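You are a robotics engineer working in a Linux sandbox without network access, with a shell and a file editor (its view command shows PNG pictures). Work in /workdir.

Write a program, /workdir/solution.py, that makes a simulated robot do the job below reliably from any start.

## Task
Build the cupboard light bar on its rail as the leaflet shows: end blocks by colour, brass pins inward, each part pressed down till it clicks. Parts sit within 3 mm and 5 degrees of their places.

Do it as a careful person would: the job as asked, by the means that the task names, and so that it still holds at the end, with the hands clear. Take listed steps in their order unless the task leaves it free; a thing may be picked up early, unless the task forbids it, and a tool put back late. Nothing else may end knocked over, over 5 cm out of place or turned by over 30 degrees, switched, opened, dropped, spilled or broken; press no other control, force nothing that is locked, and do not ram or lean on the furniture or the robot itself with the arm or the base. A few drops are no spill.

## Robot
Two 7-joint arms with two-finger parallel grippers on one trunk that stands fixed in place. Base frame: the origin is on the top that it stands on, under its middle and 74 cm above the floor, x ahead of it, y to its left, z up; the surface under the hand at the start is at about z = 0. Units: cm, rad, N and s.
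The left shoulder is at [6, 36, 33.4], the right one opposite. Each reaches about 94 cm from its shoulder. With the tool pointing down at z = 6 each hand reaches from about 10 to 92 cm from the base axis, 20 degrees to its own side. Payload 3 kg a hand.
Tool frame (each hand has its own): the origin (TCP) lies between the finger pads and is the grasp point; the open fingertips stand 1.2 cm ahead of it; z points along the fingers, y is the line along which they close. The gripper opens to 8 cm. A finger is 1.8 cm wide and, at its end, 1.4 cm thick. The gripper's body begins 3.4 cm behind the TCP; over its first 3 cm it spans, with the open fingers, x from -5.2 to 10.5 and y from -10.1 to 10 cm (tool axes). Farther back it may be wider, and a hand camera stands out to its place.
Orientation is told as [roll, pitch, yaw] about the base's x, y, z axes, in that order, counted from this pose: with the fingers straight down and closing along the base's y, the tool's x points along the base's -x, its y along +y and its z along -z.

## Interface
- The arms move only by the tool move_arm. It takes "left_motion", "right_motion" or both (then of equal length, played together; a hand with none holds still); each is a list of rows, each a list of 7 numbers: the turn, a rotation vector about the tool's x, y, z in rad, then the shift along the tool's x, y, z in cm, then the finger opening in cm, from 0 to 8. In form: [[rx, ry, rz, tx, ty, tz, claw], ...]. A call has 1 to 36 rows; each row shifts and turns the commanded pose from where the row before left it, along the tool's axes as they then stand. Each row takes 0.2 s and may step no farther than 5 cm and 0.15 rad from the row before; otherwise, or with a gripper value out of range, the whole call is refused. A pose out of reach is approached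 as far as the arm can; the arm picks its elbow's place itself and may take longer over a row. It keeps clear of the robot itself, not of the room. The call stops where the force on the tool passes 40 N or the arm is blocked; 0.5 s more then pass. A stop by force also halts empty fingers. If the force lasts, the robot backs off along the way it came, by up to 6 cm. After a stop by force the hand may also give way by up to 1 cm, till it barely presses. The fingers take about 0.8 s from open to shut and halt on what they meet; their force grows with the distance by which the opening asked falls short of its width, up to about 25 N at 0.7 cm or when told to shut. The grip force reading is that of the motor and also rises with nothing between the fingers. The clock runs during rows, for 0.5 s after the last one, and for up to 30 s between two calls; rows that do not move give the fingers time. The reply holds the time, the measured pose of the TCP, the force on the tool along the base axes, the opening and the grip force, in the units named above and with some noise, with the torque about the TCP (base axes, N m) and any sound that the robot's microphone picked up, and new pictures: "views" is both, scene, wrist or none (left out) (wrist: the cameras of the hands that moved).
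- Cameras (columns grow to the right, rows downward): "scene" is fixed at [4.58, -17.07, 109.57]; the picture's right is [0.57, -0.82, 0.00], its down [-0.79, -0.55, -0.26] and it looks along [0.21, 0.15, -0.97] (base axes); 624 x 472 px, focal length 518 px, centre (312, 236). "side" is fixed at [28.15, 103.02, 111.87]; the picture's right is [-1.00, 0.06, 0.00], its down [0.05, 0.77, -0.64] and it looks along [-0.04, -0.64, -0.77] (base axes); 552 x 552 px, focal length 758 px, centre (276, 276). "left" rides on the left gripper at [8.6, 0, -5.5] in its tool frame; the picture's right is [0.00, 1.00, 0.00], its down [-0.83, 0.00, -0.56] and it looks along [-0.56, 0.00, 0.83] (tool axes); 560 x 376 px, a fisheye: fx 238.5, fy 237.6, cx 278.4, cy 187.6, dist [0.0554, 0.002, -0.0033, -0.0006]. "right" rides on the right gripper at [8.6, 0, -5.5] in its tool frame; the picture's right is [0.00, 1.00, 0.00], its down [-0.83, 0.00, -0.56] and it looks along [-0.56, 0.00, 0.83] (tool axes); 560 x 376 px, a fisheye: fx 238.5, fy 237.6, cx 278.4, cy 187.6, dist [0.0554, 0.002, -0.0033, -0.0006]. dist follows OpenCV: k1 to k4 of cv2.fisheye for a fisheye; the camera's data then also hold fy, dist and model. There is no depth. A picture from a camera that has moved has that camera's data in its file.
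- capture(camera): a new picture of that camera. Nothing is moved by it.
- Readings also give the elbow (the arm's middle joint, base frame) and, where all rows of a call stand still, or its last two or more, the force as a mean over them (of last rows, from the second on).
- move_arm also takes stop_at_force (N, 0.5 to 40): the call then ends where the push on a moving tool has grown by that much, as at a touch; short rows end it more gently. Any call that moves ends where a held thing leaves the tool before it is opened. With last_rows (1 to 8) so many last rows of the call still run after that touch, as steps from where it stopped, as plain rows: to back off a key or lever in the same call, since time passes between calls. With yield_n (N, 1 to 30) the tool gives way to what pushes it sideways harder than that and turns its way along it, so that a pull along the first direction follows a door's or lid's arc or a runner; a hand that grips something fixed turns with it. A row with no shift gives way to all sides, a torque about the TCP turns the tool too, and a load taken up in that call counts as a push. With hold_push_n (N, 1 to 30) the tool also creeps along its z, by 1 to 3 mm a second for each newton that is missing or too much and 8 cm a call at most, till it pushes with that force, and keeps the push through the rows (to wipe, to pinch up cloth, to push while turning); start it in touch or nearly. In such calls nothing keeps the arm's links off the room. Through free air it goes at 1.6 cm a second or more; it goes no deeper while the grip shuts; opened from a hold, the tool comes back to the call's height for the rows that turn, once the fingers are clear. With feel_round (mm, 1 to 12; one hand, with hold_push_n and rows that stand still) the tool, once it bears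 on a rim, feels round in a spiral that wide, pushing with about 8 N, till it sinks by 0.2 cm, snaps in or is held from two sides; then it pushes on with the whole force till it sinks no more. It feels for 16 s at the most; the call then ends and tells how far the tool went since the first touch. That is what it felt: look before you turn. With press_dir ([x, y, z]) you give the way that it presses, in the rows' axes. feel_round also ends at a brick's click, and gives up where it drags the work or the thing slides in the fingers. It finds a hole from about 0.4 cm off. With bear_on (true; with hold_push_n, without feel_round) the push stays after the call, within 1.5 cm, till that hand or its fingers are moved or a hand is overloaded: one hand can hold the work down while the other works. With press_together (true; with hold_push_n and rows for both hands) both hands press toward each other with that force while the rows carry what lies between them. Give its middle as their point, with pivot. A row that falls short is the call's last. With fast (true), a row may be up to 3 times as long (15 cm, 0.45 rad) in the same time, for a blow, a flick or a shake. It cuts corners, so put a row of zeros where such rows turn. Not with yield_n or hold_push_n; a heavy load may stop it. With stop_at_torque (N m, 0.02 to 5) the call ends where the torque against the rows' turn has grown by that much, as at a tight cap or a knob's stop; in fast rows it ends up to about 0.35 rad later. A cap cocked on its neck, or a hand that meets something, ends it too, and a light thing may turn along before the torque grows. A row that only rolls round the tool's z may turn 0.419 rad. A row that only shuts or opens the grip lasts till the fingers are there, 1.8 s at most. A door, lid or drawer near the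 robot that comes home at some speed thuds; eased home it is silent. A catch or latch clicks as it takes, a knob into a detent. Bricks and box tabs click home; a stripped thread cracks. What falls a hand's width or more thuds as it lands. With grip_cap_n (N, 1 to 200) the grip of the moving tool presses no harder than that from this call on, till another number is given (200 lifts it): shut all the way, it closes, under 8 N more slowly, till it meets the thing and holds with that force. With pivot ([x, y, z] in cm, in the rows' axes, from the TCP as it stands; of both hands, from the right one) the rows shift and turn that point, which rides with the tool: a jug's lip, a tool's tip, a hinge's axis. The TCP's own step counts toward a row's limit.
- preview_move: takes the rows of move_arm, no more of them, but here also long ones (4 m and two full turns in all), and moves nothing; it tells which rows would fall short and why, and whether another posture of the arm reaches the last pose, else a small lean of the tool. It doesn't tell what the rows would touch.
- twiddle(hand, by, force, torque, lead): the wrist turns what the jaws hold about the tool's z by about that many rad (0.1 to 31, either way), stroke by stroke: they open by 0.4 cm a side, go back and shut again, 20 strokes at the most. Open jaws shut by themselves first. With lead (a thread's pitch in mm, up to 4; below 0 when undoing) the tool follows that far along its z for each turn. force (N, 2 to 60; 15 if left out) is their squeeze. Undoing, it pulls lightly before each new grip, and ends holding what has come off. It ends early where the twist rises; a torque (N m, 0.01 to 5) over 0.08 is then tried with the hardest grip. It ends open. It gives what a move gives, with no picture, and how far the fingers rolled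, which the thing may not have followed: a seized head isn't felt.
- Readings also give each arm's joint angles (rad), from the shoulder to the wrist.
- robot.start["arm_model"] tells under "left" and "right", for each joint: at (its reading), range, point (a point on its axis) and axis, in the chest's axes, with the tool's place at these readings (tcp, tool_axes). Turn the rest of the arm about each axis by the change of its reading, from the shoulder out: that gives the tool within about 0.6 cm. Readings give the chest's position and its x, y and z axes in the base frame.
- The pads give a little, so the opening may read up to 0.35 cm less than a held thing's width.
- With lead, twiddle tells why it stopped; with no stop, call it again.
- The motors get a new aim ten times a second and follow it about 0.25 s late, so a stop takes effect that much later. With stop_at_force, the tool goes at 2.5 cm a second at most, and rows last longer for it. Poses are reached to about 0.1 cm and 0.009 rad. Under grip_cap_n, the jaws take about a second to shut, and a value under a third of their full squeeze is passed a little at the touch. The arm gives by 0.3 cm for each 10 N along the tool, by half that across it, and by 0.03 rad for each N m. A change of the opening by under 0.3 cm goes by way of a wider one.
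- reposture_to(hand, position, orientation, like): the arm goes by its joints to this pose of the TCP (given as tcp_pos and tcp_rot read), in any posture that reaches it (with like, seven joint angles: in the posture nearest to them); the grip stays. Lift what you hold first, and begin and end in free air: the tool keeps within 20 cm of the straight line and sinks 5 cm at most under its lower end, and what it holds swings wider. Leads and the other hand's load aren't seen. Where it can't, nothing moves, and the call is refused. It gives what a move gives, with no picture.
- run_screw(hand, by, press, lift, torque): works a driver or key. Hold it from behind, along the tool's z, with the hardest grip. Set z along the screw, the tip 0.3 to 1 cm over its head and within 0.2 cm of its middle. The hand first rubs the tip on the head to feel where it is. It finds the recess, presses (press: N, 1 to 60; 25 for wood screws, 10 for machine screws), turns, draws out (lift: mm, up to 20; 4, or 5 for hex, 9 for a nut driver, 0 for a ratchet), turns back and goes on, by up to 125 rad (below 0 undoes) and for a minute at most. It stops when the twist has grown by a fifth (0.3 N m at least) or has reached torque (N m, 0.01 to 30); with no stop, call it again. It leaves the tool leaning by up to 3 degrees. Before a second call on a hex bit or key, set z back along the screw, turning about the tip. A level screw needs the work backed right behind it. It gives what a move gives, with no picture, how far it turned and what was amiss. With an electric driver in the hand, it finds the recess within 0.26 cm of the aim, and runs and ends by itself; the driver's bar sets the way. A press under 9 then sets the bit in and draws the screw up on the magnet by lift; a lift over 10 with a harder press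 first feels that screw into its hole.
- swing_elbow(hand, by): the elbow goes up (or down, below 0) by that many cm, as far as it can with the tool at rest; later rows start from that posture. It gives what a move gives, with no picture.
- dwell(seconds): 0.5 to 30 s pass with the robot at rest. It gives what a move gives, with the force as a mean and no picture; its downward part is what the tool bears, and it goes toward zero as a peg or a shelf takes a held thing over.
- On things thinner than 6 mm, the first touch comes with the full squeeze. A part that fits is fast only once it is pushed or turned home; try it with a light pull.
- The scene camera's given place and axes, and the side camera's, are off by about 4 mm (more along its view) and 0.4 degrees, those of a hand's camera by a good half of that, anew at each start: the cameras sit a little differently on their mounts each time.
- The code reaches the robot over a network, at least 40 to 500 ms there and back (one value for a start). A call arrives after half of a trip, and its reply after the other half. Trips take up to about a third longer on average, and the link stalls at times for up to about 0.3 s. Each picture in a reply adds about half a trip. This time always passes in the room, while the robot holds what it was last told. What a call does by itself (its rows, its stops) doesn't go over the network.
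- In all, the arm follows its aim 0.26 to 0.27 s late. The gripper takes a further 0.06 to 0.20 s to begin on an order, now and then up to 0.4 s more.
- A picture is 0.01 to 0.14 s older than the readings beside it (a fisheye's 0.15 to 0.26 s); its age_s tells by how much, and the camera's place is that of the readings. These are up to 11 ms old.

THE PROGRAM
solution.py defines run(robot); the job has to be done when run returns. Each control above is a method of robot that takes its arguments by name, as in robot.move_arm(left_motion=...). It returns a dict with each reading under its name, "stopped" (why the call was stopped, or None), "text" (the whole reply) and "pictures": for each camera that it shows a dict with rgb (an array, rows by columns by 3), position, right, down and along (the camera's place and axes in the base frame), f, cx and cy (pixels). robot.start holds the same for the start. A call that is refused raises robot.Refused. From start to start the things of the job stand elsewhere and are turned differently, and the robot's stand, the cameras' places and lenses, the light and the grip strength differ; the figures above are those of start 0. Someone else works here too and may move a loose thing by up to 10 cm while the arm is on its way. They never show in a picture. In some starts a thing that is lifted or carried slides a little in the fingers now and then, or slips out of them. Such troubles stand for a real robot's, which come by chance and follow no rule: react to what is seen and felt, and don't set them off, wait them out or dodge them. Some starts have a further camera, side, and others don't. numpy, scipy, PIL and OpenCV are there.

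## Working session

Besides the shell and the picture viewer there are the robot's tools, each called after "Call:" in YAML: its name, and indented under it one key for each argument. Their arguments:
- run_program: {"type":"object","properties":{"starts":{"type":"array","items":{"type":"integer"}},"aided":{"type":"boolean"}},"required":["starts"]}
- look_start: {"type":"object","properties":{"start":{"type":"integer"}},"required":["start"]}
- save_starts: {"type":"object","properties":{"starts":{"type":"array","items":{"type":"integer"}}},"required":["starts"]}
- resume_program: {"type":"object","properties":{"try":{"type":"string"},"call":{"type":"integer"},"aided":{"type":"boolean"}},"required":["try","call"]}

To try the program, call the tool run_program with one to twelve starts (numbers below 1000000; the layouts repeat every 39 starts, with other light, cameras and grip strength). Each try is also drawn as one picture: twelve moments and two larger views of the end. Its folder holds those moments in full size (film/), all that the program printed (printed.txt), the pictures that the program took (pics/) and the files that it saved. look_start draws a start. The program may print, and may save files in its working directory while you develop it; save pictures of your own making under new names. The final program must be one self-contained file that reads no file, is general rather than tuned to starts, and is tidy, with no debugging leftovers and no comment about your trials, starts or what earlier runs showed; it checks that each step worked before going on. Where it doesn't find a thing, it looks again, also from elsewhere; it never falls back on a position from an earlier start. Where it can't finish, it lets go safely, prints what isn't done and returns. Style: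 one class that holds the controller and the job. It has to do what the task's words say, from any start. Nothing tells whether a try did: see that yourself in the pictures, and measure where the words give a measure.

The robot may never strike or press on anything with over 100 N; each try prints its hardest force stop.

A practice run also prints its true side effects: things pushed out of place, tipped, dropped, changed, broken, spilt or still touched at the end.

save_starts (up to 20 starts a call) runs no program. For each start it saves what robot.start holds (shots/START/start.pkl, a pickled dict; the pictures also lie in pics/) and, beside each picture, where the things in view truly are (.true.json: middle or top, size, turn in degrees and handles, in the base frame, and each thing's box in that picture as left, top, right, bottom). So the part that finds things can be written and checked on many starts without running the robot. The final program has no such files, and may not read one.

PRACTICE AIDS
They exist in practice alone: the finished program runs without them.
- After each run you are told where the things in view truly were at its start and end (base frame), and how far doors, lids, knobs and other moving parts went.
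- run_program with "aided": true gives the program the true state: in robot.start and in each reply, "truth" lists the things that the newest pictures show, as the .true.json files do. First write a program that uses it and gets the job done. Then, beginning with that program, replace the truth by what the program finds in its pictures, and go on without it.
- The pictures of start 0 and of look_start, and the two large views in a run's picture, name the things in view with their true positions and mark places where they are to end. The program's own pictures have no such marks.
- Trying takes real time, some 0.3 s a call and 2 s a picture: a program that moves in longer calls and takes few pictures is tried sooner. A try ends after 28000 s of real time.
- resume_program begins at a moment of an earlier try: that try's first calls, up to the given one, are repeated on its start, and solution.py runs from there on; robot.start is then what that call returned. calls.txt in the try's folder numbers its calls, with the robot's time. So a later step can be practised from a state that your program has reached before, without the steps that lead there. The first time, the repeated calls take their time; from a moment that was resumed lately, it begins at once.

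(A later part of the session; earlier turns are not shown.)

```bash
cd /workdir/dev; cat plan.py; cat dbg.py
```

```text
from sight import *
#--
GRIP_DEPTH = {'cover': 1.3, 'rail': 1.0}
PLAY = 0.9
CARRY_HEIGHT = 4.1
LOOK_HEIGHT = 5.5
PITCHES = (0, 0.25, -0.2, 0.5, 0.7, -0.38, 0.85)
STEEP = (0.93, 1.0, -0.55, -0.68)
ROLLS = (0, 0.15, -0.15, 0.3, -0.3, 0.45, -0.45, 0.62, -0.62)
# The price of a part's coming to rest on its +x, +y, +z, -x, -y or -z face.
RESTING = (14, 12, 26, 14, 12, 0)
MOUNTING, LAYING, SLIDING = range(3)


def shortfall(gap, least, wanted):
    """The price of a clearance: nothing from the wanted one up, endless below the least."""
    return np.where(gap < least, np.inf, 6 * (np.maximum(0, wanted - gap) / (wanted - least)) ** 2)


def cheapest(cost, count):
    order = np.argsort(cost)[:count]
    return order[np.isfinite(cost[order])]


def leaning(pitch, roll, yaw):
    """A tool that points down but for these turns; the pitch is about the line along which the fingers close."""
    return pose(roll=roll, yaw=yaw) @ pose(pitch=pitch) @ DOWN


def lean_of(tool):
    return Rotation.from_matrix((tool @ DOWN)[:3, :3]).as_euler('yxz')


def fingertips(tools, openings):
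    """The outer corners of the fingertips."""
    corners = np.array(list(product((-0.9, 0.9), (-1, 1), (1.2,))))
    return apply(tools, corners + np.multiply.outer(np.asarray(openings) / 2 + 0.4, corners * (0, 1, 0)))


class Plan(Sight):
    def __init__(self, robot):
        super().__init__(robot)
        self.shunned = []

    def corners(self, kind):
        return np.array([corner for box in self.shapes[kind][1] for corner in product(*np.transpose(box))])

    def pinches(self, thing, awkward):
        """Ways to take a thing as it lies: the tool's poses, the openings to come with, the least widths and the prices."""
        half, axes = np.multiply(SIZE[thing.kind], (1, 1, 0.5)), thing.pose[:3, :3].T
        corners, ways = apply(thing.pose, self.corners(thing.kind)), []
        free = awkward and thing is not self.rail
        flip, slide, pitch, roll = np.array(list(product(
            (0, np.pi), (0, 1, -1, 2, -2)[:5 if awkward else 3], PITCHES[:7 if free else 4], ROLLS[:(3 if lies_flat(thing) else 7) if free else 1]))).T
        for across in range(3) if free else (1,):
            if half[across] < 3.6 and abs(axes[across, 2]) < 0.87:
                along, up = sorted(np.delete(range(3), across), key=lambda axis: abs(axes[axis, 2]))
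                yaw = np.arctan2(-axes[across, 0], axes[across, 1]) + flip
                tools = leaning(pitch, roll, yaw)
                closing = tools[:, :3, 1]
                low, high = (closing @ corners.T).min(1), (closing @ corners.T).max(1)
                opening = high - low + 2 * BEVEL + PLAY
                spot = middle(thing) + np.outer(slide * min(0.3 * half[along], 5), axes[along])
                edge = spot[:, 2] + half[up] * abs(axes[up, 2]) - half[across] * abs(axes[across, 2])
                tips = edge - GRIP_DEPTH.get(thing.kind, 0.8) - abs(roll) * (opening + 1.4)
                spot[:, 2] = np.maximum(tips, 0.2) - fingertips(tools, opening)[..., 2].min(1)
                aside = ((low + high) / 2 - (spot * closing).sum(1)) / np.cos(roll) ** 2
                tools[:, :3, 3] = spot + aside[:, None] * closing * (1, 1, 0)
                askew = np.arccos(np.minimum(abs(closing @ axes[across]), 1))
                price = 1.2 * abs(slide) + 7 * abs(pitch) + 15 * abs(roll) + 15 * askew + 2 * (across == 0)
                width = np.full(len(tools), 2 * (half[across] if lies_flat(thing) else half.min()))
                ways.append([column[opening <= 8] for column in (tools, opening, width, price)])
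        return [np.concatenate(column) for column in zip(*ways)]

    def pokes(self, thing):
        """Like pinches, for setting the closed fingertips on top of a thing."""
        length, width, height = SIZE[thing.kind]
        across = (0, 1, -1) if lies_flat(thing) else (0,)
        yaw, along, across, pitch = np.array(list(product(np.arange(24) * np.pi / 12, (0, 1, -1), across, PITCHES + STEEP))).T
        tools = leaning(pitch, 0, heading(thing.pose) + yaw)
        tips = 1.2 * tools[:, :3, 2] - 0.9 * np.sign(pitch)[:, None] * tools[:, :3, 0]
        spots = apply(thing.pose, np.c_[along * length / 2, across * (width - 0.48 * height), 0 * yaw + height / 2])
        tools[:, :3, 3] = spots + (0, 0, abs(thing.pose[2, 1:3]) @ (width, height / 2)) - tips
        return tools, 0 * yaw, 0 * yaw, 3 * abs(along) + 3 * abs(across) + 6 * abs(pitch)

    def landings(self, kind, grips, openings):
        """For each grip, the part's best pose above a spot of the table at which to let go, so that it gets
        onto its foot or nearer to that, and the price."""
        pitch, roll = np.array(list(product(PITCHES, ROLLS))).T
        tools = leaning(pitch, roll, 0)
        frames = tools @ np.linalg.inv(grips)[:, None]
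        length, width, height = SIZE[kind]
        weight = height * (0.65 if kind == 'cover' else 0.5)
        toward = np.maximum(0, np.dstack([-frames[..., 2, :3], frames[..., 2, :3]]) / (length, width, height - weight, length, width, weight)) ** 6
        centres, radii = self.hand_balls(tools, 0)
        hand = np.minimum((centres[:, 8:, 2] - radii[8:]).min(1) - 0.8, fingertips(tools, openings[:, None])[..., 2].min(-1) - 0.15)
        part = apply(frames, self.corners(kind))[..., 2].min(-1) - BEVEL
        price = toward @ RESTING / toward.sum(-1) + 10 * np.arccos(np.clip(frames[..., 2, 2], -1, 1)) + 8 * np.maximum(0, part - hand)
        price += 5 * abs(roll) + 4 * abs(pitch)
        best = np.arange(len(grips)), price.argmin(1)
        frames = pose(z=-np.minimum(part, hand)[best], yaw=-heading(frames[best])) @ frames[best]
        frames[:, :2, 3] = -frames[:, :2, 2] * height / 2
        return frames, price[best]

    def stance_cost(self, tools, openings, things):
        """The price of the room that the hand has in these poses, among these things and all that stands about."""
        centres, radii = self.hand_balls(tools, openings)
        room, body = self.hand_gaps(tools, openings)
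        gap = np.full(room.shape, 9.)
        for thing in things:
            near = self.box_gap(thing, tools[..., :3, 3]) < 15
            gap[near] = np.minimum(gap[near], (self.box_gap(thing, centres[near]) - radii).min(-1))
        table = (centres[..., 8:, 2] - radii[8:]).min(-1)
        return shortfall(room, 0.3, 3) + shortfall(body, 0.1, 2) + shortfall(gap, -0.1, 0.6) + shortfall(table, 0.4, 1.5)

    def posture_cost(self, hand, q):
        room, body = self.gaps(hand, q, 4, with_hand=False)
        return self.strain(hand, q) + shortfall(room, 0.2, 2) + shortfall(body, -0.3, 1.5)

    def reach_cost(self, hand, tools):
        q, good = self.postures(hand, tools)
        cost = np.where(good, self.posture_cost(hand, q), np.inf).reshape(len(tools), -1).min(1)
        return cost + np.maximum(0, -tools[:, 1, 3] * SIDE[hand] - 8) / 20

    def blind_cost(self, tools):
        """Along a bare stretch of the rail the camera finds nothing to measure from."""
        marks = np.array([-23, 23] + [part.place[0, 3] for part in self.seated])
        camera = (np.linalg.inv(self.rail.pose) @ tools @ np.r_[CAMERA, 1])[..., 0]
        return 5.0 * (abs(camera[..., None] - marks).min(-1) > 5)

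    def pairings(self, hand, thing, goals, prices, purpose):
        """Grips and goals for a thing, priced by the two ends of the way alone."""
        poked = purpose == SLIDING and thing is not self.rail
        picks, openings, widths, cost = self.pokes(thing) if poked else self.pinches(thing, purpose != MOUNTING)
        grips = np.linalg.inv(thing.pose) @ picks
        tilts, price = self.landings(thing.kind, grips, openings) if purpose == LAYING else (np.tile(np.eye(4), (len(grips), 1, 1)), 0)
        cost = cost + price + self.stance_cost(picks, openings, self.things(thing))
        cost += sum(6 * (np.linalg.norm(picks - pick, axis=(1, 2)) < 2) for other, pick in self.shunned if other == hand)
        chosen = cheapest(cost, 200)
        cost[chosen] += self.reach_cost(hand, picks[chosen]) if len(chosen) else 0
        around = [other for other in (self.loose if purpose == MOUNTING else self.things()) if other is not thing]
        for index in chosen[cheapest(cost[chosen], 14)]:
            drops = goals @ tilts[index] @ grips[index]
            total = cost[index] + prices + np.linalg.norm((drops - picks[index])[:, :2, 3], axis=-1) / 30 + 0.7 * (hand != self.busy)
            total += self.stance_cost(drops, openings[index], around) + (self.blind_cost(drops) if purpose == MOUNTING else 0)
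            for goal in cheapest(total, 6):
                yield SimpleNamespace(cost=total[goal], purpose=purpose, hand=hand, thing=thing, pick=picks[index], drop=drops[goal],
                                      held=np.linalg.inv(grips[index]), opening=openings[index], width=widths[index])

    def routes(self, plan):
        """The plan with its best way from the pick to the drop, once for either sense of the turn."""
        along = np.linspace(0, 1, 28)
        start, goal = plan.pick @ plan.held, plan.drop @ plan.held
        line = start[:3, 3] + along[:, None] * (goal - start)[:3, 3]
        slid = plan.purpose == SLIDING
        bulge, delay, extra = np.array([(0, 0, 0.)] if slid else list(product((0, 3, -3, 7, -7, 13), (0, 0.25), (0, 7)))).T[..., None]
        swell = np.minimum(1, 5 * np.minimum(along, 1 - along))
        turn = wrap(lean_of(plan.drop) - lean_of(plan.pick))
        for change in (turn, turn - (0, 0, 2 * np.pi * np.sign(turn[2]))):
            if abs(change[2]) > (1 if slid else 5):
                continue
            frames = leaning(*np.moveaxis(lean_of(plan.pick) + ramp(along, delay, 1 - delay)[..., None] * change, -1, 0)) @ plan.held
            frames[..., :3, 3] = 0
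            lowest = apply(frames, outline(plan.thing.kind))[..., 2].min(-1)
            frames = pose(line[:, 0] + bulge * swell, line[:, 1], line[:, 2] if slid else CARRY_HEIGHT - lowest + extra * swell) @ frames
            tools = frames @ np.linalg.inv(plan.held)
            room, body = (gap.min(-1) for gap in self.hand_gaps(tools, plan.opening))
            if not slid:
                room = np.minimum(room, self.room_gap(apply(frames, outline(plan.thing.kind))).min((1, 2)))
            over_rail = (abs(apply(np.linalg.inv(self.rail.pose), frames[..., :3, 3])[..., 1]) < 4).mean(1) * np.linalg.norm(line[-1] - line[0])
            cost = shortfall(room, 0.3, 2.5) + shortfall(body, 0.1, 1.5) + (abs(bulge) / 10 + extra / 2 + delay / 2)[:, 0] + over_rail / 10
            if np.isfinite(cost.min()):
                yield SimpleNamespace(**{**vars(plan), 'route': tools[cost.argmin()], 'cost': plan.cost + cost.min() + abs(change[2]) / 3})

    def with_postures(self, hand, plans):
        """Completes plans by the posture in which the arm best follows their way; drops those that it can't follow."""
        paths = np.array([[raised(plan.pick, LOOK_HEIGHT), plan.pick, *plan.route, plan.drop] for plan in plans])
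        starts, costs = [], []
        for sense in (1, -1):
            q, good = self.postures(hand, paths[:, ::sense][:, 0])
            start, cost = np.zeros_like(q), np.full(len(q), np.inf)
            if good.any():
                track, followed = self.follow(hand, q[good], np.repeat(paths[:, ::sense], len(POSTURES), 0)[good])
                start[good], cost[good] = track[:, ::sense][:, 0], np.where(followed, self.posture_cost(hand, track).max(1), np.inf)
            starts.append(start.reshape(len(plans), -1, 7))
            costs.append(cost.reshape(len(plans), -1))
        for plan, start, cost in zip(plans, np.hstack(starts), np.hstack(costs)):
            if np.isfinite(cost.min()):
                plan.posture, plan.cost = start[cost.argmin()], plan.cost + cost.min() - plan.reach
                yield plan

    def plans(self, purpose, offers):
        """Plans that take a thing to a goal, the cheapest first; each offer has a thing, its goals and their prices."""
        queue, ready = [], []
        for hand in HANDS:
            pairings = sorted((plan for offer in offers for plan in self.pairings(hand, *offer, purpose)), key=lambda plan: plan.cost)[:120]
            for plan, reach in zip(pairings, self.reach_cost(hand, np.array([plan.drop for plan in pairings])) if pairings else ()):
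                plan.reach, plan.cost = reach / 2, plan.cost + reach
                queue += [plan] * bool(np.isfinite(reach))
        queue = sorted(queue, key=lambda plan: plan.cost)[:96]
        while queue:
            batch, queue = [routed for plan in queue[:12] for routed in self.routes(plan)], queue[12:]
            for hand in {plan.hand for plan in batch}:
                ready += self.with_postures(hand, [plan for plan in batch if plan.hand == hand])
            ready.sort(key=lambda plan: plan.cost)
            while ready and (not queue or ready[0].cost < queue[0].cost + 3):
                yield ready.pop(0)

    def free_places(self, kind):
        places = [pose(u, 0, z, yaw=yaw) for u, z, yaw in PLACES[kind]]
        return [place for place in places if not any(part.kind == kind and abs(part.place[0, 3] - place[0, 3]) < 1 for part in self.seated)]

    def nearest_place(self, kind, frame):
        """The free place, in the rail's frame, that is nearest to a part in this pose."""
        places = [place @ pose(yaw=flip) for place in self.free_places(kind) for flip in (0, np.pi)[:1 if 'block' in kind else 2]]
        return min(places, key=lambda place: np.linalg.norm(self.rail.pose @ place - frame))

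    def leeway(self, place):
        """The way along the rail (1, -1 or 0) in which a part that comes down between the lamps has no neighbour."""
        apart = np.array([place[0, 3] - part.place[0, 3] for part in self.seated if part.kind == 'lamp'])
        return np.sign(apart[(abs(apart) > 6) & (abs(apart) < 11)]).sum()

    def best_places(self, part):
        """The free places in which this part has least often failed to click, either way round where that is allowed."""
        places = self.free_places(part.kind)
        tries = [part.refusals.count(round(place[0, 3])) for place in places]
        return np.array([place @ pose(yaw=flip) for place, count in zip(places, tries) if count == min(tries)
                         for flip in (0, np.pi)[:1 if 'block' in part.kind else 2]])

    def mounting_plans(self, parts):
        offers = []
        for part in parts:
            places = self.best_places(part)
            offers.append((part, self.rail.pose @ places, np.array([2.0 * (part.kind == 'lamp' and not self.leeway(place)) for place in places])))
        return self.plans(MOUNTING, offers)

    def onward(self, plan):
        """The plan that takes a held part on to the next place worth trying; None if this arm can't."""
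        hand, options = plan.hand, []
        for drop in self.rail.pose @ self.best_places(plan.thing) @ np.linalg.inv(plan.held):
            cost = self.stance_cost(drop[None], plan.opening, [other for other in self.loose if other is not plan.thing])[0]
            for option in self.routes(SimpleNamespace(**{**vars(plan), 'pick': self.aim[hand], 'drop': drop, 'cost': cost})):
                track, followed = self.follow(hand, self.joints(hand)[None], np.array([*option.route, drop]))
                option.cost += self.posture_cost(hand, track).max() if followed[0] else np.inf
                options.append(option)
        best = min(options, key=lambda option: option.cost, default=None)
        return best if best and best.cost < 14 and self.can_follow(hand, [*best.route, best.drop]) else None

    def crowding(self, frames):
        """The price of lying near the arms' bases, where the elbows are cramped."""
        return sum(np.maximum(0, 32 - np.linalg.norm(frames[:, :2, 3] - arm.points[0, :2], axis=1)) / 3 for arm in self.arms.values())

    def laying_plans(self, parts, rail):
        """Plans that lay a part on a free spot of the table, clear of the rail also in this pose, where it is easy to take."""
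        kind = parts[0].kind
        x, y, yaw = np.meshgrid(np.arange(14, self.wall - 15, 2.), self.rail.pose[1, 3] + np.arange(-36, 37, 2.), np.arange(8) * np.pi / 4)
        spots = pose(x.ravel(), y.ravel(), yaw=yaw.ravel())
        rims = apply(spots, outline(kind) * (1, 1, 0) + (0, 0, 0.6))
        gaps = np.min([self.box_gap(thing, rims) for thing in self.things() + [rail]] + [self.room_gap(rims) - 1], (0, 2))
        spots, gaps = spots[gaps > 2.3], gaps[gaps > 2.3]
        prices = np.minimum(self.stance_cost(spots[:, None] @ pose(z=2, yaw=np.array([0, np.pi])) @ DOWN, 5, self.things()), 8).sum(1)
        targets = np.array([(rail.pose @ place)[:2, 3] for place in self.free_places(kind)])
        prices += self.crowding(spots) + np.linalg.norm(spots[:, None, :2, 3] - targets, axis=-1).min(1) / 10
        prices += 0 if lies_flat(parts[0]) else 2 * np.maximum(0, 5 - gaps)
        best = cheapest(prices, 120)
        return self.plans(LAYING, [(part, spots[best], prices[best]) for part in parts])

    def sliding_plans(self, parts):
        """Plans that slide a part under the closed fingertips to where it can be taken."""
        turn, far = np.array(list(product(np.arange(16) * np.pi / 8, (3, 5.5, 8)))).T
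        steps = pose(*np.multiply.outer(far * [np.cos(turn), np.sin(turn)], np.linspace(0, 1, 9)))
        offers = []
        for part in parts:
            rims = apply(steps @ part.pose, outline(part.kind))
            gaps = np.min([self.box_gap(thing, rims) for thing in self.things(part)] + [self.room_gap(rims), self.body_gap(rims)], (0, 3))
            shifts = steps[(gaps > np.minimum(gaps[:, :1], 0.5) - 0.05).all(1), -1]
            picks, openings, _, price = self.pinches(part, not lies_flat(part))
            easy = cheapest(price, 40)
            if len(shifts):
                tools = shifts[:, None] @ picks[easy]
                cost = price[easy] - price.min() + self.stance_cost(tools, openings[easy], self.things(part))
                tools = tools[np.arange(len(tools)), cost.argmin(1)]
                cost = cost.min(1) + np.min([self.reach_cost(hand, tools) for hand in HANDS], 0)
                goals = shifts @ part.pose
                cost = np.minimum(cost, 24) / 2 + self.crowding(goals) / 2 + (10 if lies_flat(part) else 40)
                offers.append((part, goals, cost + sum(15 * (np.linalg.norm((goals - old)[:, :2, 3], axis=1) < 2.5) for old in part.detours)))
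        return self.plans(SLIDING, offers)

    def rail_cost(self, frames):
        """For poses of the rail, the price of the room that the hand has at the tightest of the places still free."""
        grips = pose(z=2, yaw=np.array([0, np.pi])) @ DOWN
        places = np.array([place for kind in PLACES for place in self.free_places(kind)])
        room, body = self.hand_gaps(frames[:, None, None] @ places[:, None] @ grips, 4)
        tight = (np.maximum(0, 2 - room) + np.maximum(0, 2 - body)).min(2).max(1)
        rims = apply(frames, outline('rail'))
        return tight + 3 * np.maximum(0, 1.5 - np.minimum(self.room_gap(rims), self.body_gap(rims)).min(1))

    def better_rail_pose(self):
        """Where to draw the rail to if it lies too near the robot or the clutter for the hand; None if it lies well."""
        now = self.rail_cost(self.rail.pose[None])[0]
        if now < 1.2:
            return None
        shifts = np.array([shift for shift in product(np.arange(-4.4, 4.5, 0.8), np.arange(-3, 3.1, 1.5), np.arange(-0.3, 0.31, 0.05)) if np.hypot(*shift[:2]) < 4.5])
        frames = pose(*(self.rail.pose[:2, 3] + shifts[:, :2]).T, yaw=heading(self.rail.pose) + shifts[:, 2])
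        cost = self.rail_cost(frames) + np.hypot(*shifts[:, :2].T) / 15 + abs(shifts[:, 2])
        return frames[cost.argmin()] if cost.min() < now - 0.4 else None


import pickle as _pk, time as _time
np.set_printoptions(suppress=True, precision=2, linewidth=200)
_N = [0]
def _rv(T): return np.degrees(Rotation.from_matrix(T[:3, :3]).as_rotvec())
def _keep(m, name, views, **more):
    _N[0] += 1
    out = [dict(cam=v.camera, frame=v.frame, read=v.read, pic=dict(v.pic, rgb=cv2.imencode('.png', v.pic['rgb'])[1])) for v in views]
    state = {k: getattr(m, k) for k in ('rail', 'loose', 'lost', 'seated', 'mounts', 'wall', 'table_hues')}
    _pk.dump(dict(start={k: v for k, v in m.robot.start.items() if k != 'pictures'}, views=out, state=state, **more), open(f'{_N[0]:03d}_{name}.pkl', 'wb'))
    return _N[0]
_view_of = LightBar.view_of
def _vo(self, camera, picture):
    v = _view_of(self, camera, picture); v.pic = picture
    v.read = {k: x for k, x in self.reply.items() if k not in ('pictures', 'text')}
    return v
LightBar.view_of = _vo
def _log(*a):
    with open('log.txt', 'a') as f: print(*a, file=f)
def debug(m, what, *a):
    t = m.reply['time']
    if isinstance(what, dict):
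        if what.get('stopped') and 'as much as was asked' not in what['stopped'] or 'out of reach' in what['text'] or what.get('heard') not in (None, 'snap'):
            _log(f'  {t:.0f} REPLY', [l[:160] for l in what['text'].split('\n') if not l.startswith(('left_', 'right_', 'chest', 'time', 'head', 'truth', 'left joints', 'right joints'))])
        elif what.get('heard'): _log(f'  {t:.0f} heard', what['heard'])
    elif what == 'survey':
        _log(f'{t:.0f} survey #{_keep(m, "survey", a[0])} views {len(a[0])} loose {len(m.loose)} lost {len(m.lost)} seated {len(m.seated)} wall {m.wall} rail', m.rail.pose[:2, 3], '%.1f' % np.degrees(heading(m.rail.pose)), 'sup %.2f' % m.rail.support, 'goal', m.rail_goal is not None, 'cpu %.0f' % _time.process_time())
    elif what == 'plan':
        p = a[0]; g = np.linalg.inv(p.thing.pose) @ p.pick @ DOWN
        _log(f'{t:.0f}', ('MOUNT', 'LAY', 'SLIDE')[p.purpose], p.thing.kind, p.thing.pose[:2, 3].round(1), '->', (p.drop @ p.held)[:3, 3].round(1), '' if lies_flat(p.thing) else 'up %s -> %s' % (p.thing.pose[2, :3], (p.drop @ p.held)[2, :3]), p.hand, 'cost %.1f' % p.cost, 'grip', g[:3, 3].round(1), lean_of(p.pick)[:2].round(2), lean_of(p.drop)[:2].round(2), 'q', p.posture.round(1))
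    elif what == 'way':
        if not a[2]: _log(f'  {t:.0f} NO WAY', a[0], m.joints(a[0]).tolist(), a[1].round(3).tolist())
    elif what == 'pre':
        v, w, before = a; D = np.linalg.inv(before) @ w.pose
        _log(f'  pre #{_keep(m, "pre", [v], thing=w, before=before)} sup %.2f' % w.support, D[:2, 3], '%.1f' % _rv(D)[2])
    elif what == 'measure':
        p, v, fits, part = a; D = np.linalg.inv(m.rail.pose) @ fits[0][2]
        _log(f'  meas #{_keep(m, "meas", [v], thing=part, held=p.held, mount=m.mounts[p.hand], rail0=m.rail.pose, fits=fits)} rail %.2f' % fits[0][1], D[:2, 3], '%.2f' % _rv(D)[2], '| firm %.2f' % fits[0][0], fits[0][3][:2, 3], '| loose %.2f' % (fits[1][0] + .2), fits[1][3][[0, 2], 3], '%.1f' % _rv(fits[1][3])[1], 'LOOSE' * int(fits[1][0] > fits[0][0]), 'op', m.reply[p.hand + '_opening'])
    elif what in ('lower', 'before', 'press'):
        p, seat, x = a; T = m.tool(p.hand); e = (T - seat)[:3, 3] @ m.rail.pose[:3, :3]
        if what != 'lower' or not x: _log(f'  {what}', x, e, 'CLICK' * m.clicked, m.reply[p.hand + '_force'])
    elif what == 'tumbled':
        v, best, spot = a
        _log(f'  {t:.0f} tumbled #{_keep(m, "tumb", v, thing=best, spot=spot)}', best.kind, 'views', len(v), 'spot', spot, 'middle', middle(best), 'up', best.pose[2, :3], 'yaw %.0f' % np.degrees(heading(best.pose)), 'sup %.2f ev %d' % (best.support, best.evidence))
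    elif what == 'round':
        _log(f'  {t:.0f} looked round #{_keep(m, "round", m.views + m.extra_views)}', np.array(a), len(m.extra_views))
    elif what == 'seated':
        _log(f'  {t:.0f} SEATED', a[0].thing.kind, len(m.seated), '' if m.clicks == len(m.seated) else f'CLICKS {m.clicks}')
    elif what == 'setback':
        if not isinstance(a[0], RuntimeError): _log(__import__('traceback').format_exc())
        _log(f'  {t:.0f} SETBACK', a[0], m.busy, m.busy and (m.tool(m.busy)[:3, 3], m.reply[m.busy + '_opening']))
    else:
        _log(f'  {t:.0f}', str(what)[:300])
```

```bash
cd /workdir/dev; cat sight.py | head -270
```

```text
from motion import *
#--
SIZE = {'lamp': (4.95, 1.4, 1.4), 'power block': (2.05, 1.4, 1.4), 'sensor block': (2.05, 1.4, 1.4),
        'link': (1.4, 0.9, 1.4), 'cover': (3.45, 1.8, 2.3), 'rail': (25.25, 2.2, 1.2)}
PLACES = {'lamp': [(u, 0.5, 0) for u in (-15, -5, 5, 15)], 'power block': [(-22.05, 0.5, 0)],
          'sensor block': [(22.05, 0.5, np.pi)], 'link': [(u, 1.9, 0) for u in (-20, -10, 0, 10, 20)],
          'cover': [(u, 0.5, 0) for u in (-15, -5, 5, 15)]}
TINT = {'bright': (.58, .58, .58), 'dark': (-.58, -.58, -.58), 'orange': (.7, 0, -.7), 'red': (.8, -.4, -.4),
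        'blue': (-.7, 0, .7), 'any': (0, 0, 0)}
TABLE, ORANGE, RED, BLUE, DARK, WHITE = range(6)
# How much each of these colour classes, and being seen at all, speaks for a kind of part.
LOOKS = {'lamp': (0, 0, 0, 0, 1, 0.9, 0), 'power block': (0, 0, 1, 0, 0.3, 0, 0), 'sensor block': (0, 0, 0, 1, 0.3, 0, 0),
         'link': (0, 1, 0, 0, 0, 0, 0), 'cover': (-0.9, -0.9, -0.9, -0.9, -0.6, 0.1, 0.9)}
OUTLINE, CREASE, PRINT = range(3)
FLAT = (3, 3, 1e-3, 1e-4, 1e-4, 0.3)
FREE = (1, 1, 1, 0.3, 0.3, 0.3)
MOUNT = (0.3, 0.3, 0.4, 0.006, 0.006, 0.006)
BEVEL = 0.03
SHRINK = 0.2
LEAFLET_SLOPE = 1.65


def ramp(value, low, high):
    return np.clip((value - low) / (high - low), 0, 1)


def outline(kind):
    """Points along the four long edges of a thing's box."""
    length, width, height = SIZE[kind]
    return np.array(list(product(np.linspace(-length, length, int(length) + 2), (-width, width), (0, height))))


def middle(thing):
    return thing.pose[:3, 3] + thing.pose[:3, 2] * SIZE[thing.kind][2] / 2


def lies_flat(thing):
    return thing.pose[2, 2] > 0.995 and thing.pose[2, 3] < 0.3


def flattened(frame):
    return pose(*frame[:2, 3], yaw=heading(frame))


def box_edges(low, high, tint, mode, step=0.2):
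    """Sample points on a box's edges; each row: point, tangent, the two faces' normals, tint, mode."""
    rows, unit, ends = [], np.eye(3), (low, high)
    for axis, a, b in product(range(2 if mode == PRINT else 3), (0, 1), (1,) if mode == PRINT else (0, 1)):
        i, j = np.delete(range(3), axis)
        count = max(1, int((high[axis] - low[axis] - 0.4) / step + 1.01))
        for along in (low[axis] + high[axis]) / 2 + (np.arange(count) - (count - 1) / 2) * step:
            point = unit[axis] * along + unit[i] * ends[a][i] + unit[j] * ends[b][j]
            rows.append([*point, *unit[axis], *unit[j] * (2 * b - 1), *unit[i] * (2 * a - 1), *TINT[tint], mode])
    return np.array(rows)


def openings(spots, length=0.25, width=0.25):
    """The edges of dark openings in a part's underside."""
    rows = np.vstack([box_edges((x - length, -width, 0), (x + length, width, 0), 'dark', PRINT, 0.15) for x in spots])
    rows[:, [5, 8, 11]] *= -1
    return rows


def shape_of(kind):
    """The edges by which a thing is fitted to a picture, and the boxes that it fills."""
    length, width, height = np.subtract(SIZE[kind], BEVEL)
    body = ((-length, -width, BEVEL), (length, width, height))
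    pin = lambda x: ((x - 0.25, -0.25, 1.4), (x + 0.25, 0.25, 2.15))
    if kind == 'lamp':
        edges = [box_edges(*body, 'dark', OUTLINE, 0.35), box_edges((-3.375, -0.92, 0), (3.375, 0.92, 1.42), 'bright', PRINT)]
        edges += [box_edges((x - 0.255, -0.255, 0), (x + 0.255, 0.255, 1.45), 'orange', PRINT) for x in np.arange(-2, 3) * 1.3]
        return np.vstack(edges + [openings((-3, 3))]), [body, pin(-4.25), pin(4.25)]
    if kind == 'link':
        return np.vstack([box_edges(*body, 'orange', OUTLINE, 0.12), openings((-0.75, 0.75))]), [body]
    if kind == 'cover':
        roof = ((-length, -1.5, 2 + BEVEL), (length, 1.5, height))
        walls = [((-length, y, BEVEL), (length, y + 0.3 - 2 * BEVEL, 2)) for y in (-width, 1.5 + BEVEL)]
        edges = [box_edges(*box, 'any', CREASE) for box in (body, roof, *walls)] + [openings([0], length, 1.5)]
        return np.vstack([rows[rows[:, 3 + axis] == 1] for rows, axis in zip(edges, (0, 1, 2, 2, 0))]), [body]
    if kind != 'rail':
        edges = np.vstack([box_edges(*body, 'red' if kind == 'power block' else 'blue', CREASE), openings((-1, 1))])
        return edges, [body, pin(1.35), ((-1.75, -0.75, 1.4), (-0.25, 0.75, 2.25))]
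    edges = box_edges((-24.7, -2.18, 0), (24.7, 2.18, 0.85), 'bright', OUTLINE, 0.5)
    edges, boxes = [edges[edges[:, 3] == 1]], [((-24.7, y - 0.14, 0), (24.7, y + 0.14, 0.85)) for y in (-2.04, 2.04)]
    for end, tint in ((-1, 'red'), (1, 'blue')):
        boxes.append(((end * 24.97 - 0.25, -width, BEVEL), (end * 24.97 + 0.25, width, height)))
        cap = box_edges(*boxes[-1], tint, OUTLINE)
        edges += [cap[abs(cap[:, 0]) > 24.8], box_edges((end * 22.39 - 2.19, -1.68, 0), (end * 22.39 + 2.19, 1.68, 0.51), tint, PRINT)]
    return np.vstack(edges), boxes


def hidden(eye, points, solids):
    """Which points lie behind one of the boxes, as seen from the eye."""
    out = np.zeros(len(points), bool)
    for frame, boxes in solids:
        origin = (eye - frame[:3, 3]) @ frame[:3, :3]
        rays = (points - eye) @ frame[:3, :3] + 1e-9
        low, high = (np.swapaxes(boxes, 0, 1)[:, :, None] - origin) / rays
        enter, leave = np.minimum(low, high).max(-1), np.maximum(low, high).min(-1)
        out |= ((enter < leave) & (leave > 0) & ((1 - enter) * np.linalg.norm(rays, axis=1) > 0.15)).any(0)
    return out


class Sight(Motion):
    def __init__(self, robot):
        super().__init__(robot)
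        self.shapes = {kind: shape_of(kind) for kind in SIZE}
        self.mounts = {camera: np.eye(4) for camera in ('scene',) + HANDS}
        self.table_hues = {camera: [] for camera in self.mounts}
        self.rail = None
        self.loose = []
        self.seated = []
        self.random = np.random.default_rng(0)

    def look(self, camera):
        reply = self.robot.capture(camera=camera)
        self.listen(reply)
        return self.view_of(camera, reply['pictures'][camera])

    def view_of(self, camera, picture):
        frame = np.eye(4)
        frame[:3] = np.transpose([picture[key] for key in ('right', 'down', 'along', 'position')])
        lens = (lambda angle: angle * np.polyval([*picture['dist'][::-1], 1], angle * angle)) if picture.get('model') == 'fisheye' else np.tan
        view = SimpleNamespace(camera=camera, frame=frame, rgb=picture['rgb'].astype(np.float32), lens=lens,
                               focal=np.array([picture['f'], picture.get('fy', picture['f'])]), centre=np.array([picture['cx'], picture['cy']]))
        height, width = view.rgb.shape[:2]
        pixels = np.dstack(np.meshgrid(np.arange(1.5, width, 4), np.arange(1.5, height, 4)))
        flat = (pixels.reshape(-1, 2) - view.centre) / view.focal
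        radius = np.linalg.norm(flat, axis=1)
        angle = np.interp(radius, lens(np.linspace(0, 1.5, 300)), np.linspace(0, 1.5, 300))
        rays = np.c_[flat * (np.sin(angle) / radius)[:, None], np.cos(angle)] @ frame[:3, :3].T
        blocked = self.robot_in_view(camera, frame[:3, 3], rays) | (camera in HANDS) & (radius * view.focal[0] > width / 2 - 14)
        view.free = cv2.resize(1 - blocked.reshape(pixels.shape[:2]).astype(np.float32), (width, height))
        ground = frame[0, 3] - rays[:, 0] * frame[2, 3] / np.minimum(rays[:, 2], -1e-3)
        view.colours = self.colours(view, (~blocked & (rays[:, 2] < -0.6) & (ground > 0) & (ground < 52)).reshape(pixels.shape[:2]))
        return view

    def robot_in_view(self, camera, eye, rays):
        balls = [(0, 0, z, 5) for z in range(2, 45, 4)]
        solids = []
        for hand in HANDS:
            centres, radii = self.arm_balls(hand, self.joints(hand)[None])
            balls += [(*centre, radius + 1.5) for centre, radius in zip(centres[0, 2:10], radii[2:10])]
            balls += [(*self.arms[hand].points[0, :2], z, 9) for z in range(5, 42, 6)]
            half = self.reply[hand + '_opening'] / 2
            boxes = [((-3, -10.5, -11), (3, 10.5, -3.2))] + [((-4.5, -4.5, -30), (4.5, 4.5, -11)), ((-5, -2, -9), (11, 2, -4))] * (hand != camera)
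            for side in (-1, 1):
                for (x, y0, z0), (y1, z1) in (((1.0, -0.05, -1.2), (1.4, 1.3)), ((1.2, 0.3, -3.6), (2.8, -0.7))):
                    y0, y1 = sorted((side * (half + y0), side * (half + y1)))
                    boxes.append(((-x, y0, z0), (x, y1, z1)))
            solids.append((self.tool(hand), boxes))
        balls = np.array(balls)
        offsets = balls[:, :3] - eye
        tangents = np.sqrt(np.maximum((offsets ** 2).sum(1) - balls[:, 3] ** 2, 1))
        outside = np.linalg.norm(offsets, axis=1) > balls[:, 3]
        return (rays @ offsets.T > tangents)[:, outside].any(1) | hidden(eye, eye + 200 * rays, solids)

    def colours(self, view, bench):
        """Per pixel, how well it matches each colour class, judged against the table's own colour."""
        rgb = cv2.GaussianBlur(view.rgb, (0, 0), 0.7) + 3
        coarse = cv2.resize(rgb, bench.shape[::-1], interpolation=cv2.INTER_AREA)
        blueness, light = np.log(coarse[..., 2] / coarse[..., 0]), np.log(coarse.mean(2))
        hues = self.table_hues[view.camera]
        if bench.sum() > 300 and view.frame[2, 3] > 25:
            hue = np.percentile(blueness[bench], 70, method='nearest')
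            for _ in range(5):
                hue = blueness[bench & (abs(blueness - hue) < 0.03)].mean()
            hues.append(hue)
        table = abs(blueness - np.median(hues or [0.04])) < 0.035
        table = table & bench if (table & bench).sum() > 50 else table | (table.sum() < 50)
        table &= abs(light - np.percentile(light[table], 50, method='nearest')) < 0.35
        level = np.median(light[table])
        weight = table.astype(np.float32)
        local = level + cv2.GaussianBlur((light - level) * weight, (0, 0), 9) / (cv2.GaussianBlur(weight, (0, 0), 9) + 0.02)
        tone = np.median(coarse[table] / coarse[table].mean(1, keepdims=True), 0)
        red, green, blue = np.moveaxis(rgb / tone / np.exp(cv2.resize(local, rgb.shape[1::-1]))[..., None], -1, 0)
        light, warmth = np.log((red + green + blue) / 3), np.log(red / blue)
        hue = (green - blue) / np.maximum(red - blue, 0.05)
        smooth = cv2.GaussianBlur(warmth, (0, 0), 1.0)
        vivid, dull = ramp(warmth, 0.35, 0.75), ramp(abs(warmth), 0.5, 0.3)
        return np.dstack([
            ramp(smooth, 0.06, 0.03) * ramp(smooth, -0.16, -0.1) * ramp(light, -0.6, -0.4) * ramp(light, 0.3, 0.2),
            vivid * ramp(hue, 0.2, 0.3) * ramp(hue, 0.54, 0.47), vivid * ramp(hue, 0.27, 0.17) * ramp(light, -1.4, -1.1),
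            ramp(warmth, -0.35, -0.6) * ramp(light, -1.3, -1.0), dull * ramp(light, -0.4, -0.7),
            dull * ramp(light, 0.08, 0.24) * ramp(smooth, 0.02, 0.05), np.ones_like(light)]).astype(np.float32) * view.free[..., None]

    def camera_frame(self, view):
        return view.frame @ self.mounts[view.camera]

    def project(self, view, points):
        frame = self.camera_frame(view)
        x, y, z = (frame[:3, :3].T @ (points - frame[:3, 3]).reshape(-1, 3).T)
        radius = np.sqrt(x * x + y * y) + 1e-9
        scale = view.lens(np.minimum(np.arctan2(radius, z), 1.5)) / radius
        return (view.centre + view.focal * np.c_[x * scale, y * scale]).reshape(points.shape[:-1] + (2,))

    @staticmethod
    def sample(image, pixels):
        pixels = pixels.astype(np.float32)
        return cv2.remap(image, pixels[..., 0], pixels[..., 1], cv2.INTER_LINEAR)

    def top_view(self, views, grid, height):
        """The colour classes on a level plane, averaged over the views; the last channel tells what was seen at all."""
        points = np.dstack([grid, np.full(grid.shape[:2], height)])
        total = 0
        for view in views:
            rays = view.frame[:3, 3] - points
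            weight = (rays[..., 2] / np.linalg.norm(rays, axis=2)) ** 4 + 1e-3
            total = total + self.sample(view.colours, self.project(view, points)) * weight[..., None].astype(np.float32)
        return total / (total[..., -1:] + 1e-4)

    @staticmethod
    def match(layers, limit, step):
        """Peaks of a template made of nested rectangles; each layer: map, weight, outer and inner half sizes."""
        reach = int(max(np.hypot(*layer[2]) for layer in layers) / step) + 1
        x, y = np.meshgrid(*[np.arange(-reach, reach + 1) * step] * 2, indexing='ij')
        turns, scores = np.radians(np.arange(0, 180, 10)), []
        for turn in turns:
            u, v = abs(x * np.cos(turn) + y * np.sin(turn)), abs(y * np.cos(turn) - x * np.sin(turn))
            score = 0
            for image, weight, *sizes in layers:
                outer, inner = (ramp(np.minimum(a - u, b - v), -step / 2, step / 2) * (a > 0) for a, b in sizes)
                score = score + weight * cv2.filter2D(image, -1, (outer - inner) / (outer - inner).sum(), borderType=cv2.BORDER_CONSTANT)
            scores.append(score)
        best = np.max(scores, 0)
        peaks = np.argwhere((best > limit) & (best == ndimage.maximum_filter(best, int(2.5 / step))))
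        return sorted(((best[i, j], i, j, turns[np.argmax([s[i, j] for s in scores])]) for i, j in peaks), reverse=True)[:8]

    def candidates(self, views, low, high):
        """Likely poses of things that lie flat in this rectangle of the table, best first."""
        step = 0.25
        grid = np.dstack(np.meshgrid(np.arange(low[0], high[0], step), np.arange(low[1], high[1], step), indexing='ij'))
        foot, top, roof = (self.top_view(views, grid, height) for height in (0.2, 1.35, 2.3))
        found = []
        for kind in PLACES:
            half, none = np.array(SIZE[kind][:2]), (0, 0)
            if kind == 'lamp':
                shade = top[..., DARK] - top[..., WHITE]
                layers = [(shade, 0.7, half, (3.5, 1.0)), (shade, -0.4, (3.3, 0.8), none), (np.minimum(foot, top)[..., DARK], -0.5, half + 0.7, half)]
            else:
                colour = {'link': ORANGE, 'power block': RED, 'sensor block': BLUE, 'cover': WHITE}[kind]
                image = roof[..., WHITE] if kind == 'cover' else np.minimum(foot, top)[..., colour].copy()
                layers = [(image, 1.3 if 'block' in kind else 1, half, none), (image, -1, half + 0.7, half)]
            layers.append((np.maximum(foot, roof)[..., TABLE], 0.4, half + 1.6, half + 0.6))
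            found += [SimpleNamespace(kind=kind, pose=pose(*grid[i, j], yaw=turn), score=score) for score, i, j, turn in self.match(layers, 0.72, step)]
        return found

    def find_pin(self, block, views):
        """Turns a block's frame so that its x points at the brass pin, away from the black knob."""
        if 'block' not in block.kind:
            return
        spots = apply(block.pose, np.array([[(end + dx, dy, 1.8) for dx, dy in product((-0.3, 0, 0.3), repeat=2)] for end in (1, -1)]))
        vote = 0
        for view in views:
            pixels = self.project(view, spots)
            ahead, behind = self.sample(view.rgb, pixels).max(2).mean(1)
            vote += self.sample(view.free, pixels).min() * (ahead - behind) / np.sum((view.frame[:3, 3] - block.pose[:3, 3]) ** 2) ** 2
        block.pose = block.pose @ pose(yaw=np.pi * (vote < 0))

    def find_parts(self, views, low, high, doubt):
        """The parts that lie flat on the table within this rectangle, the surest first."""
        parts = [part for part in self.candidates(views, low, high) if self.box_gap(self.rail, part.pose[:3, 3]) > 0.1]
        if parts:
            self.fit(parts + [self.rail], views, (0.6, 0.4, 0.25, 0.15, 0.1), calibrate=('scene',) + HANDS, doubt=doubt)
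        found = []
        for part in sorted(parts, key=lambda part: -part.support - part.score):
            if part.support > 0.5 and all(self.box_gap(other, part.pose[:3, 3]) > 0.1 for other in found):
                found.append(part)
                self.find_pin(part, views)
        return found
```

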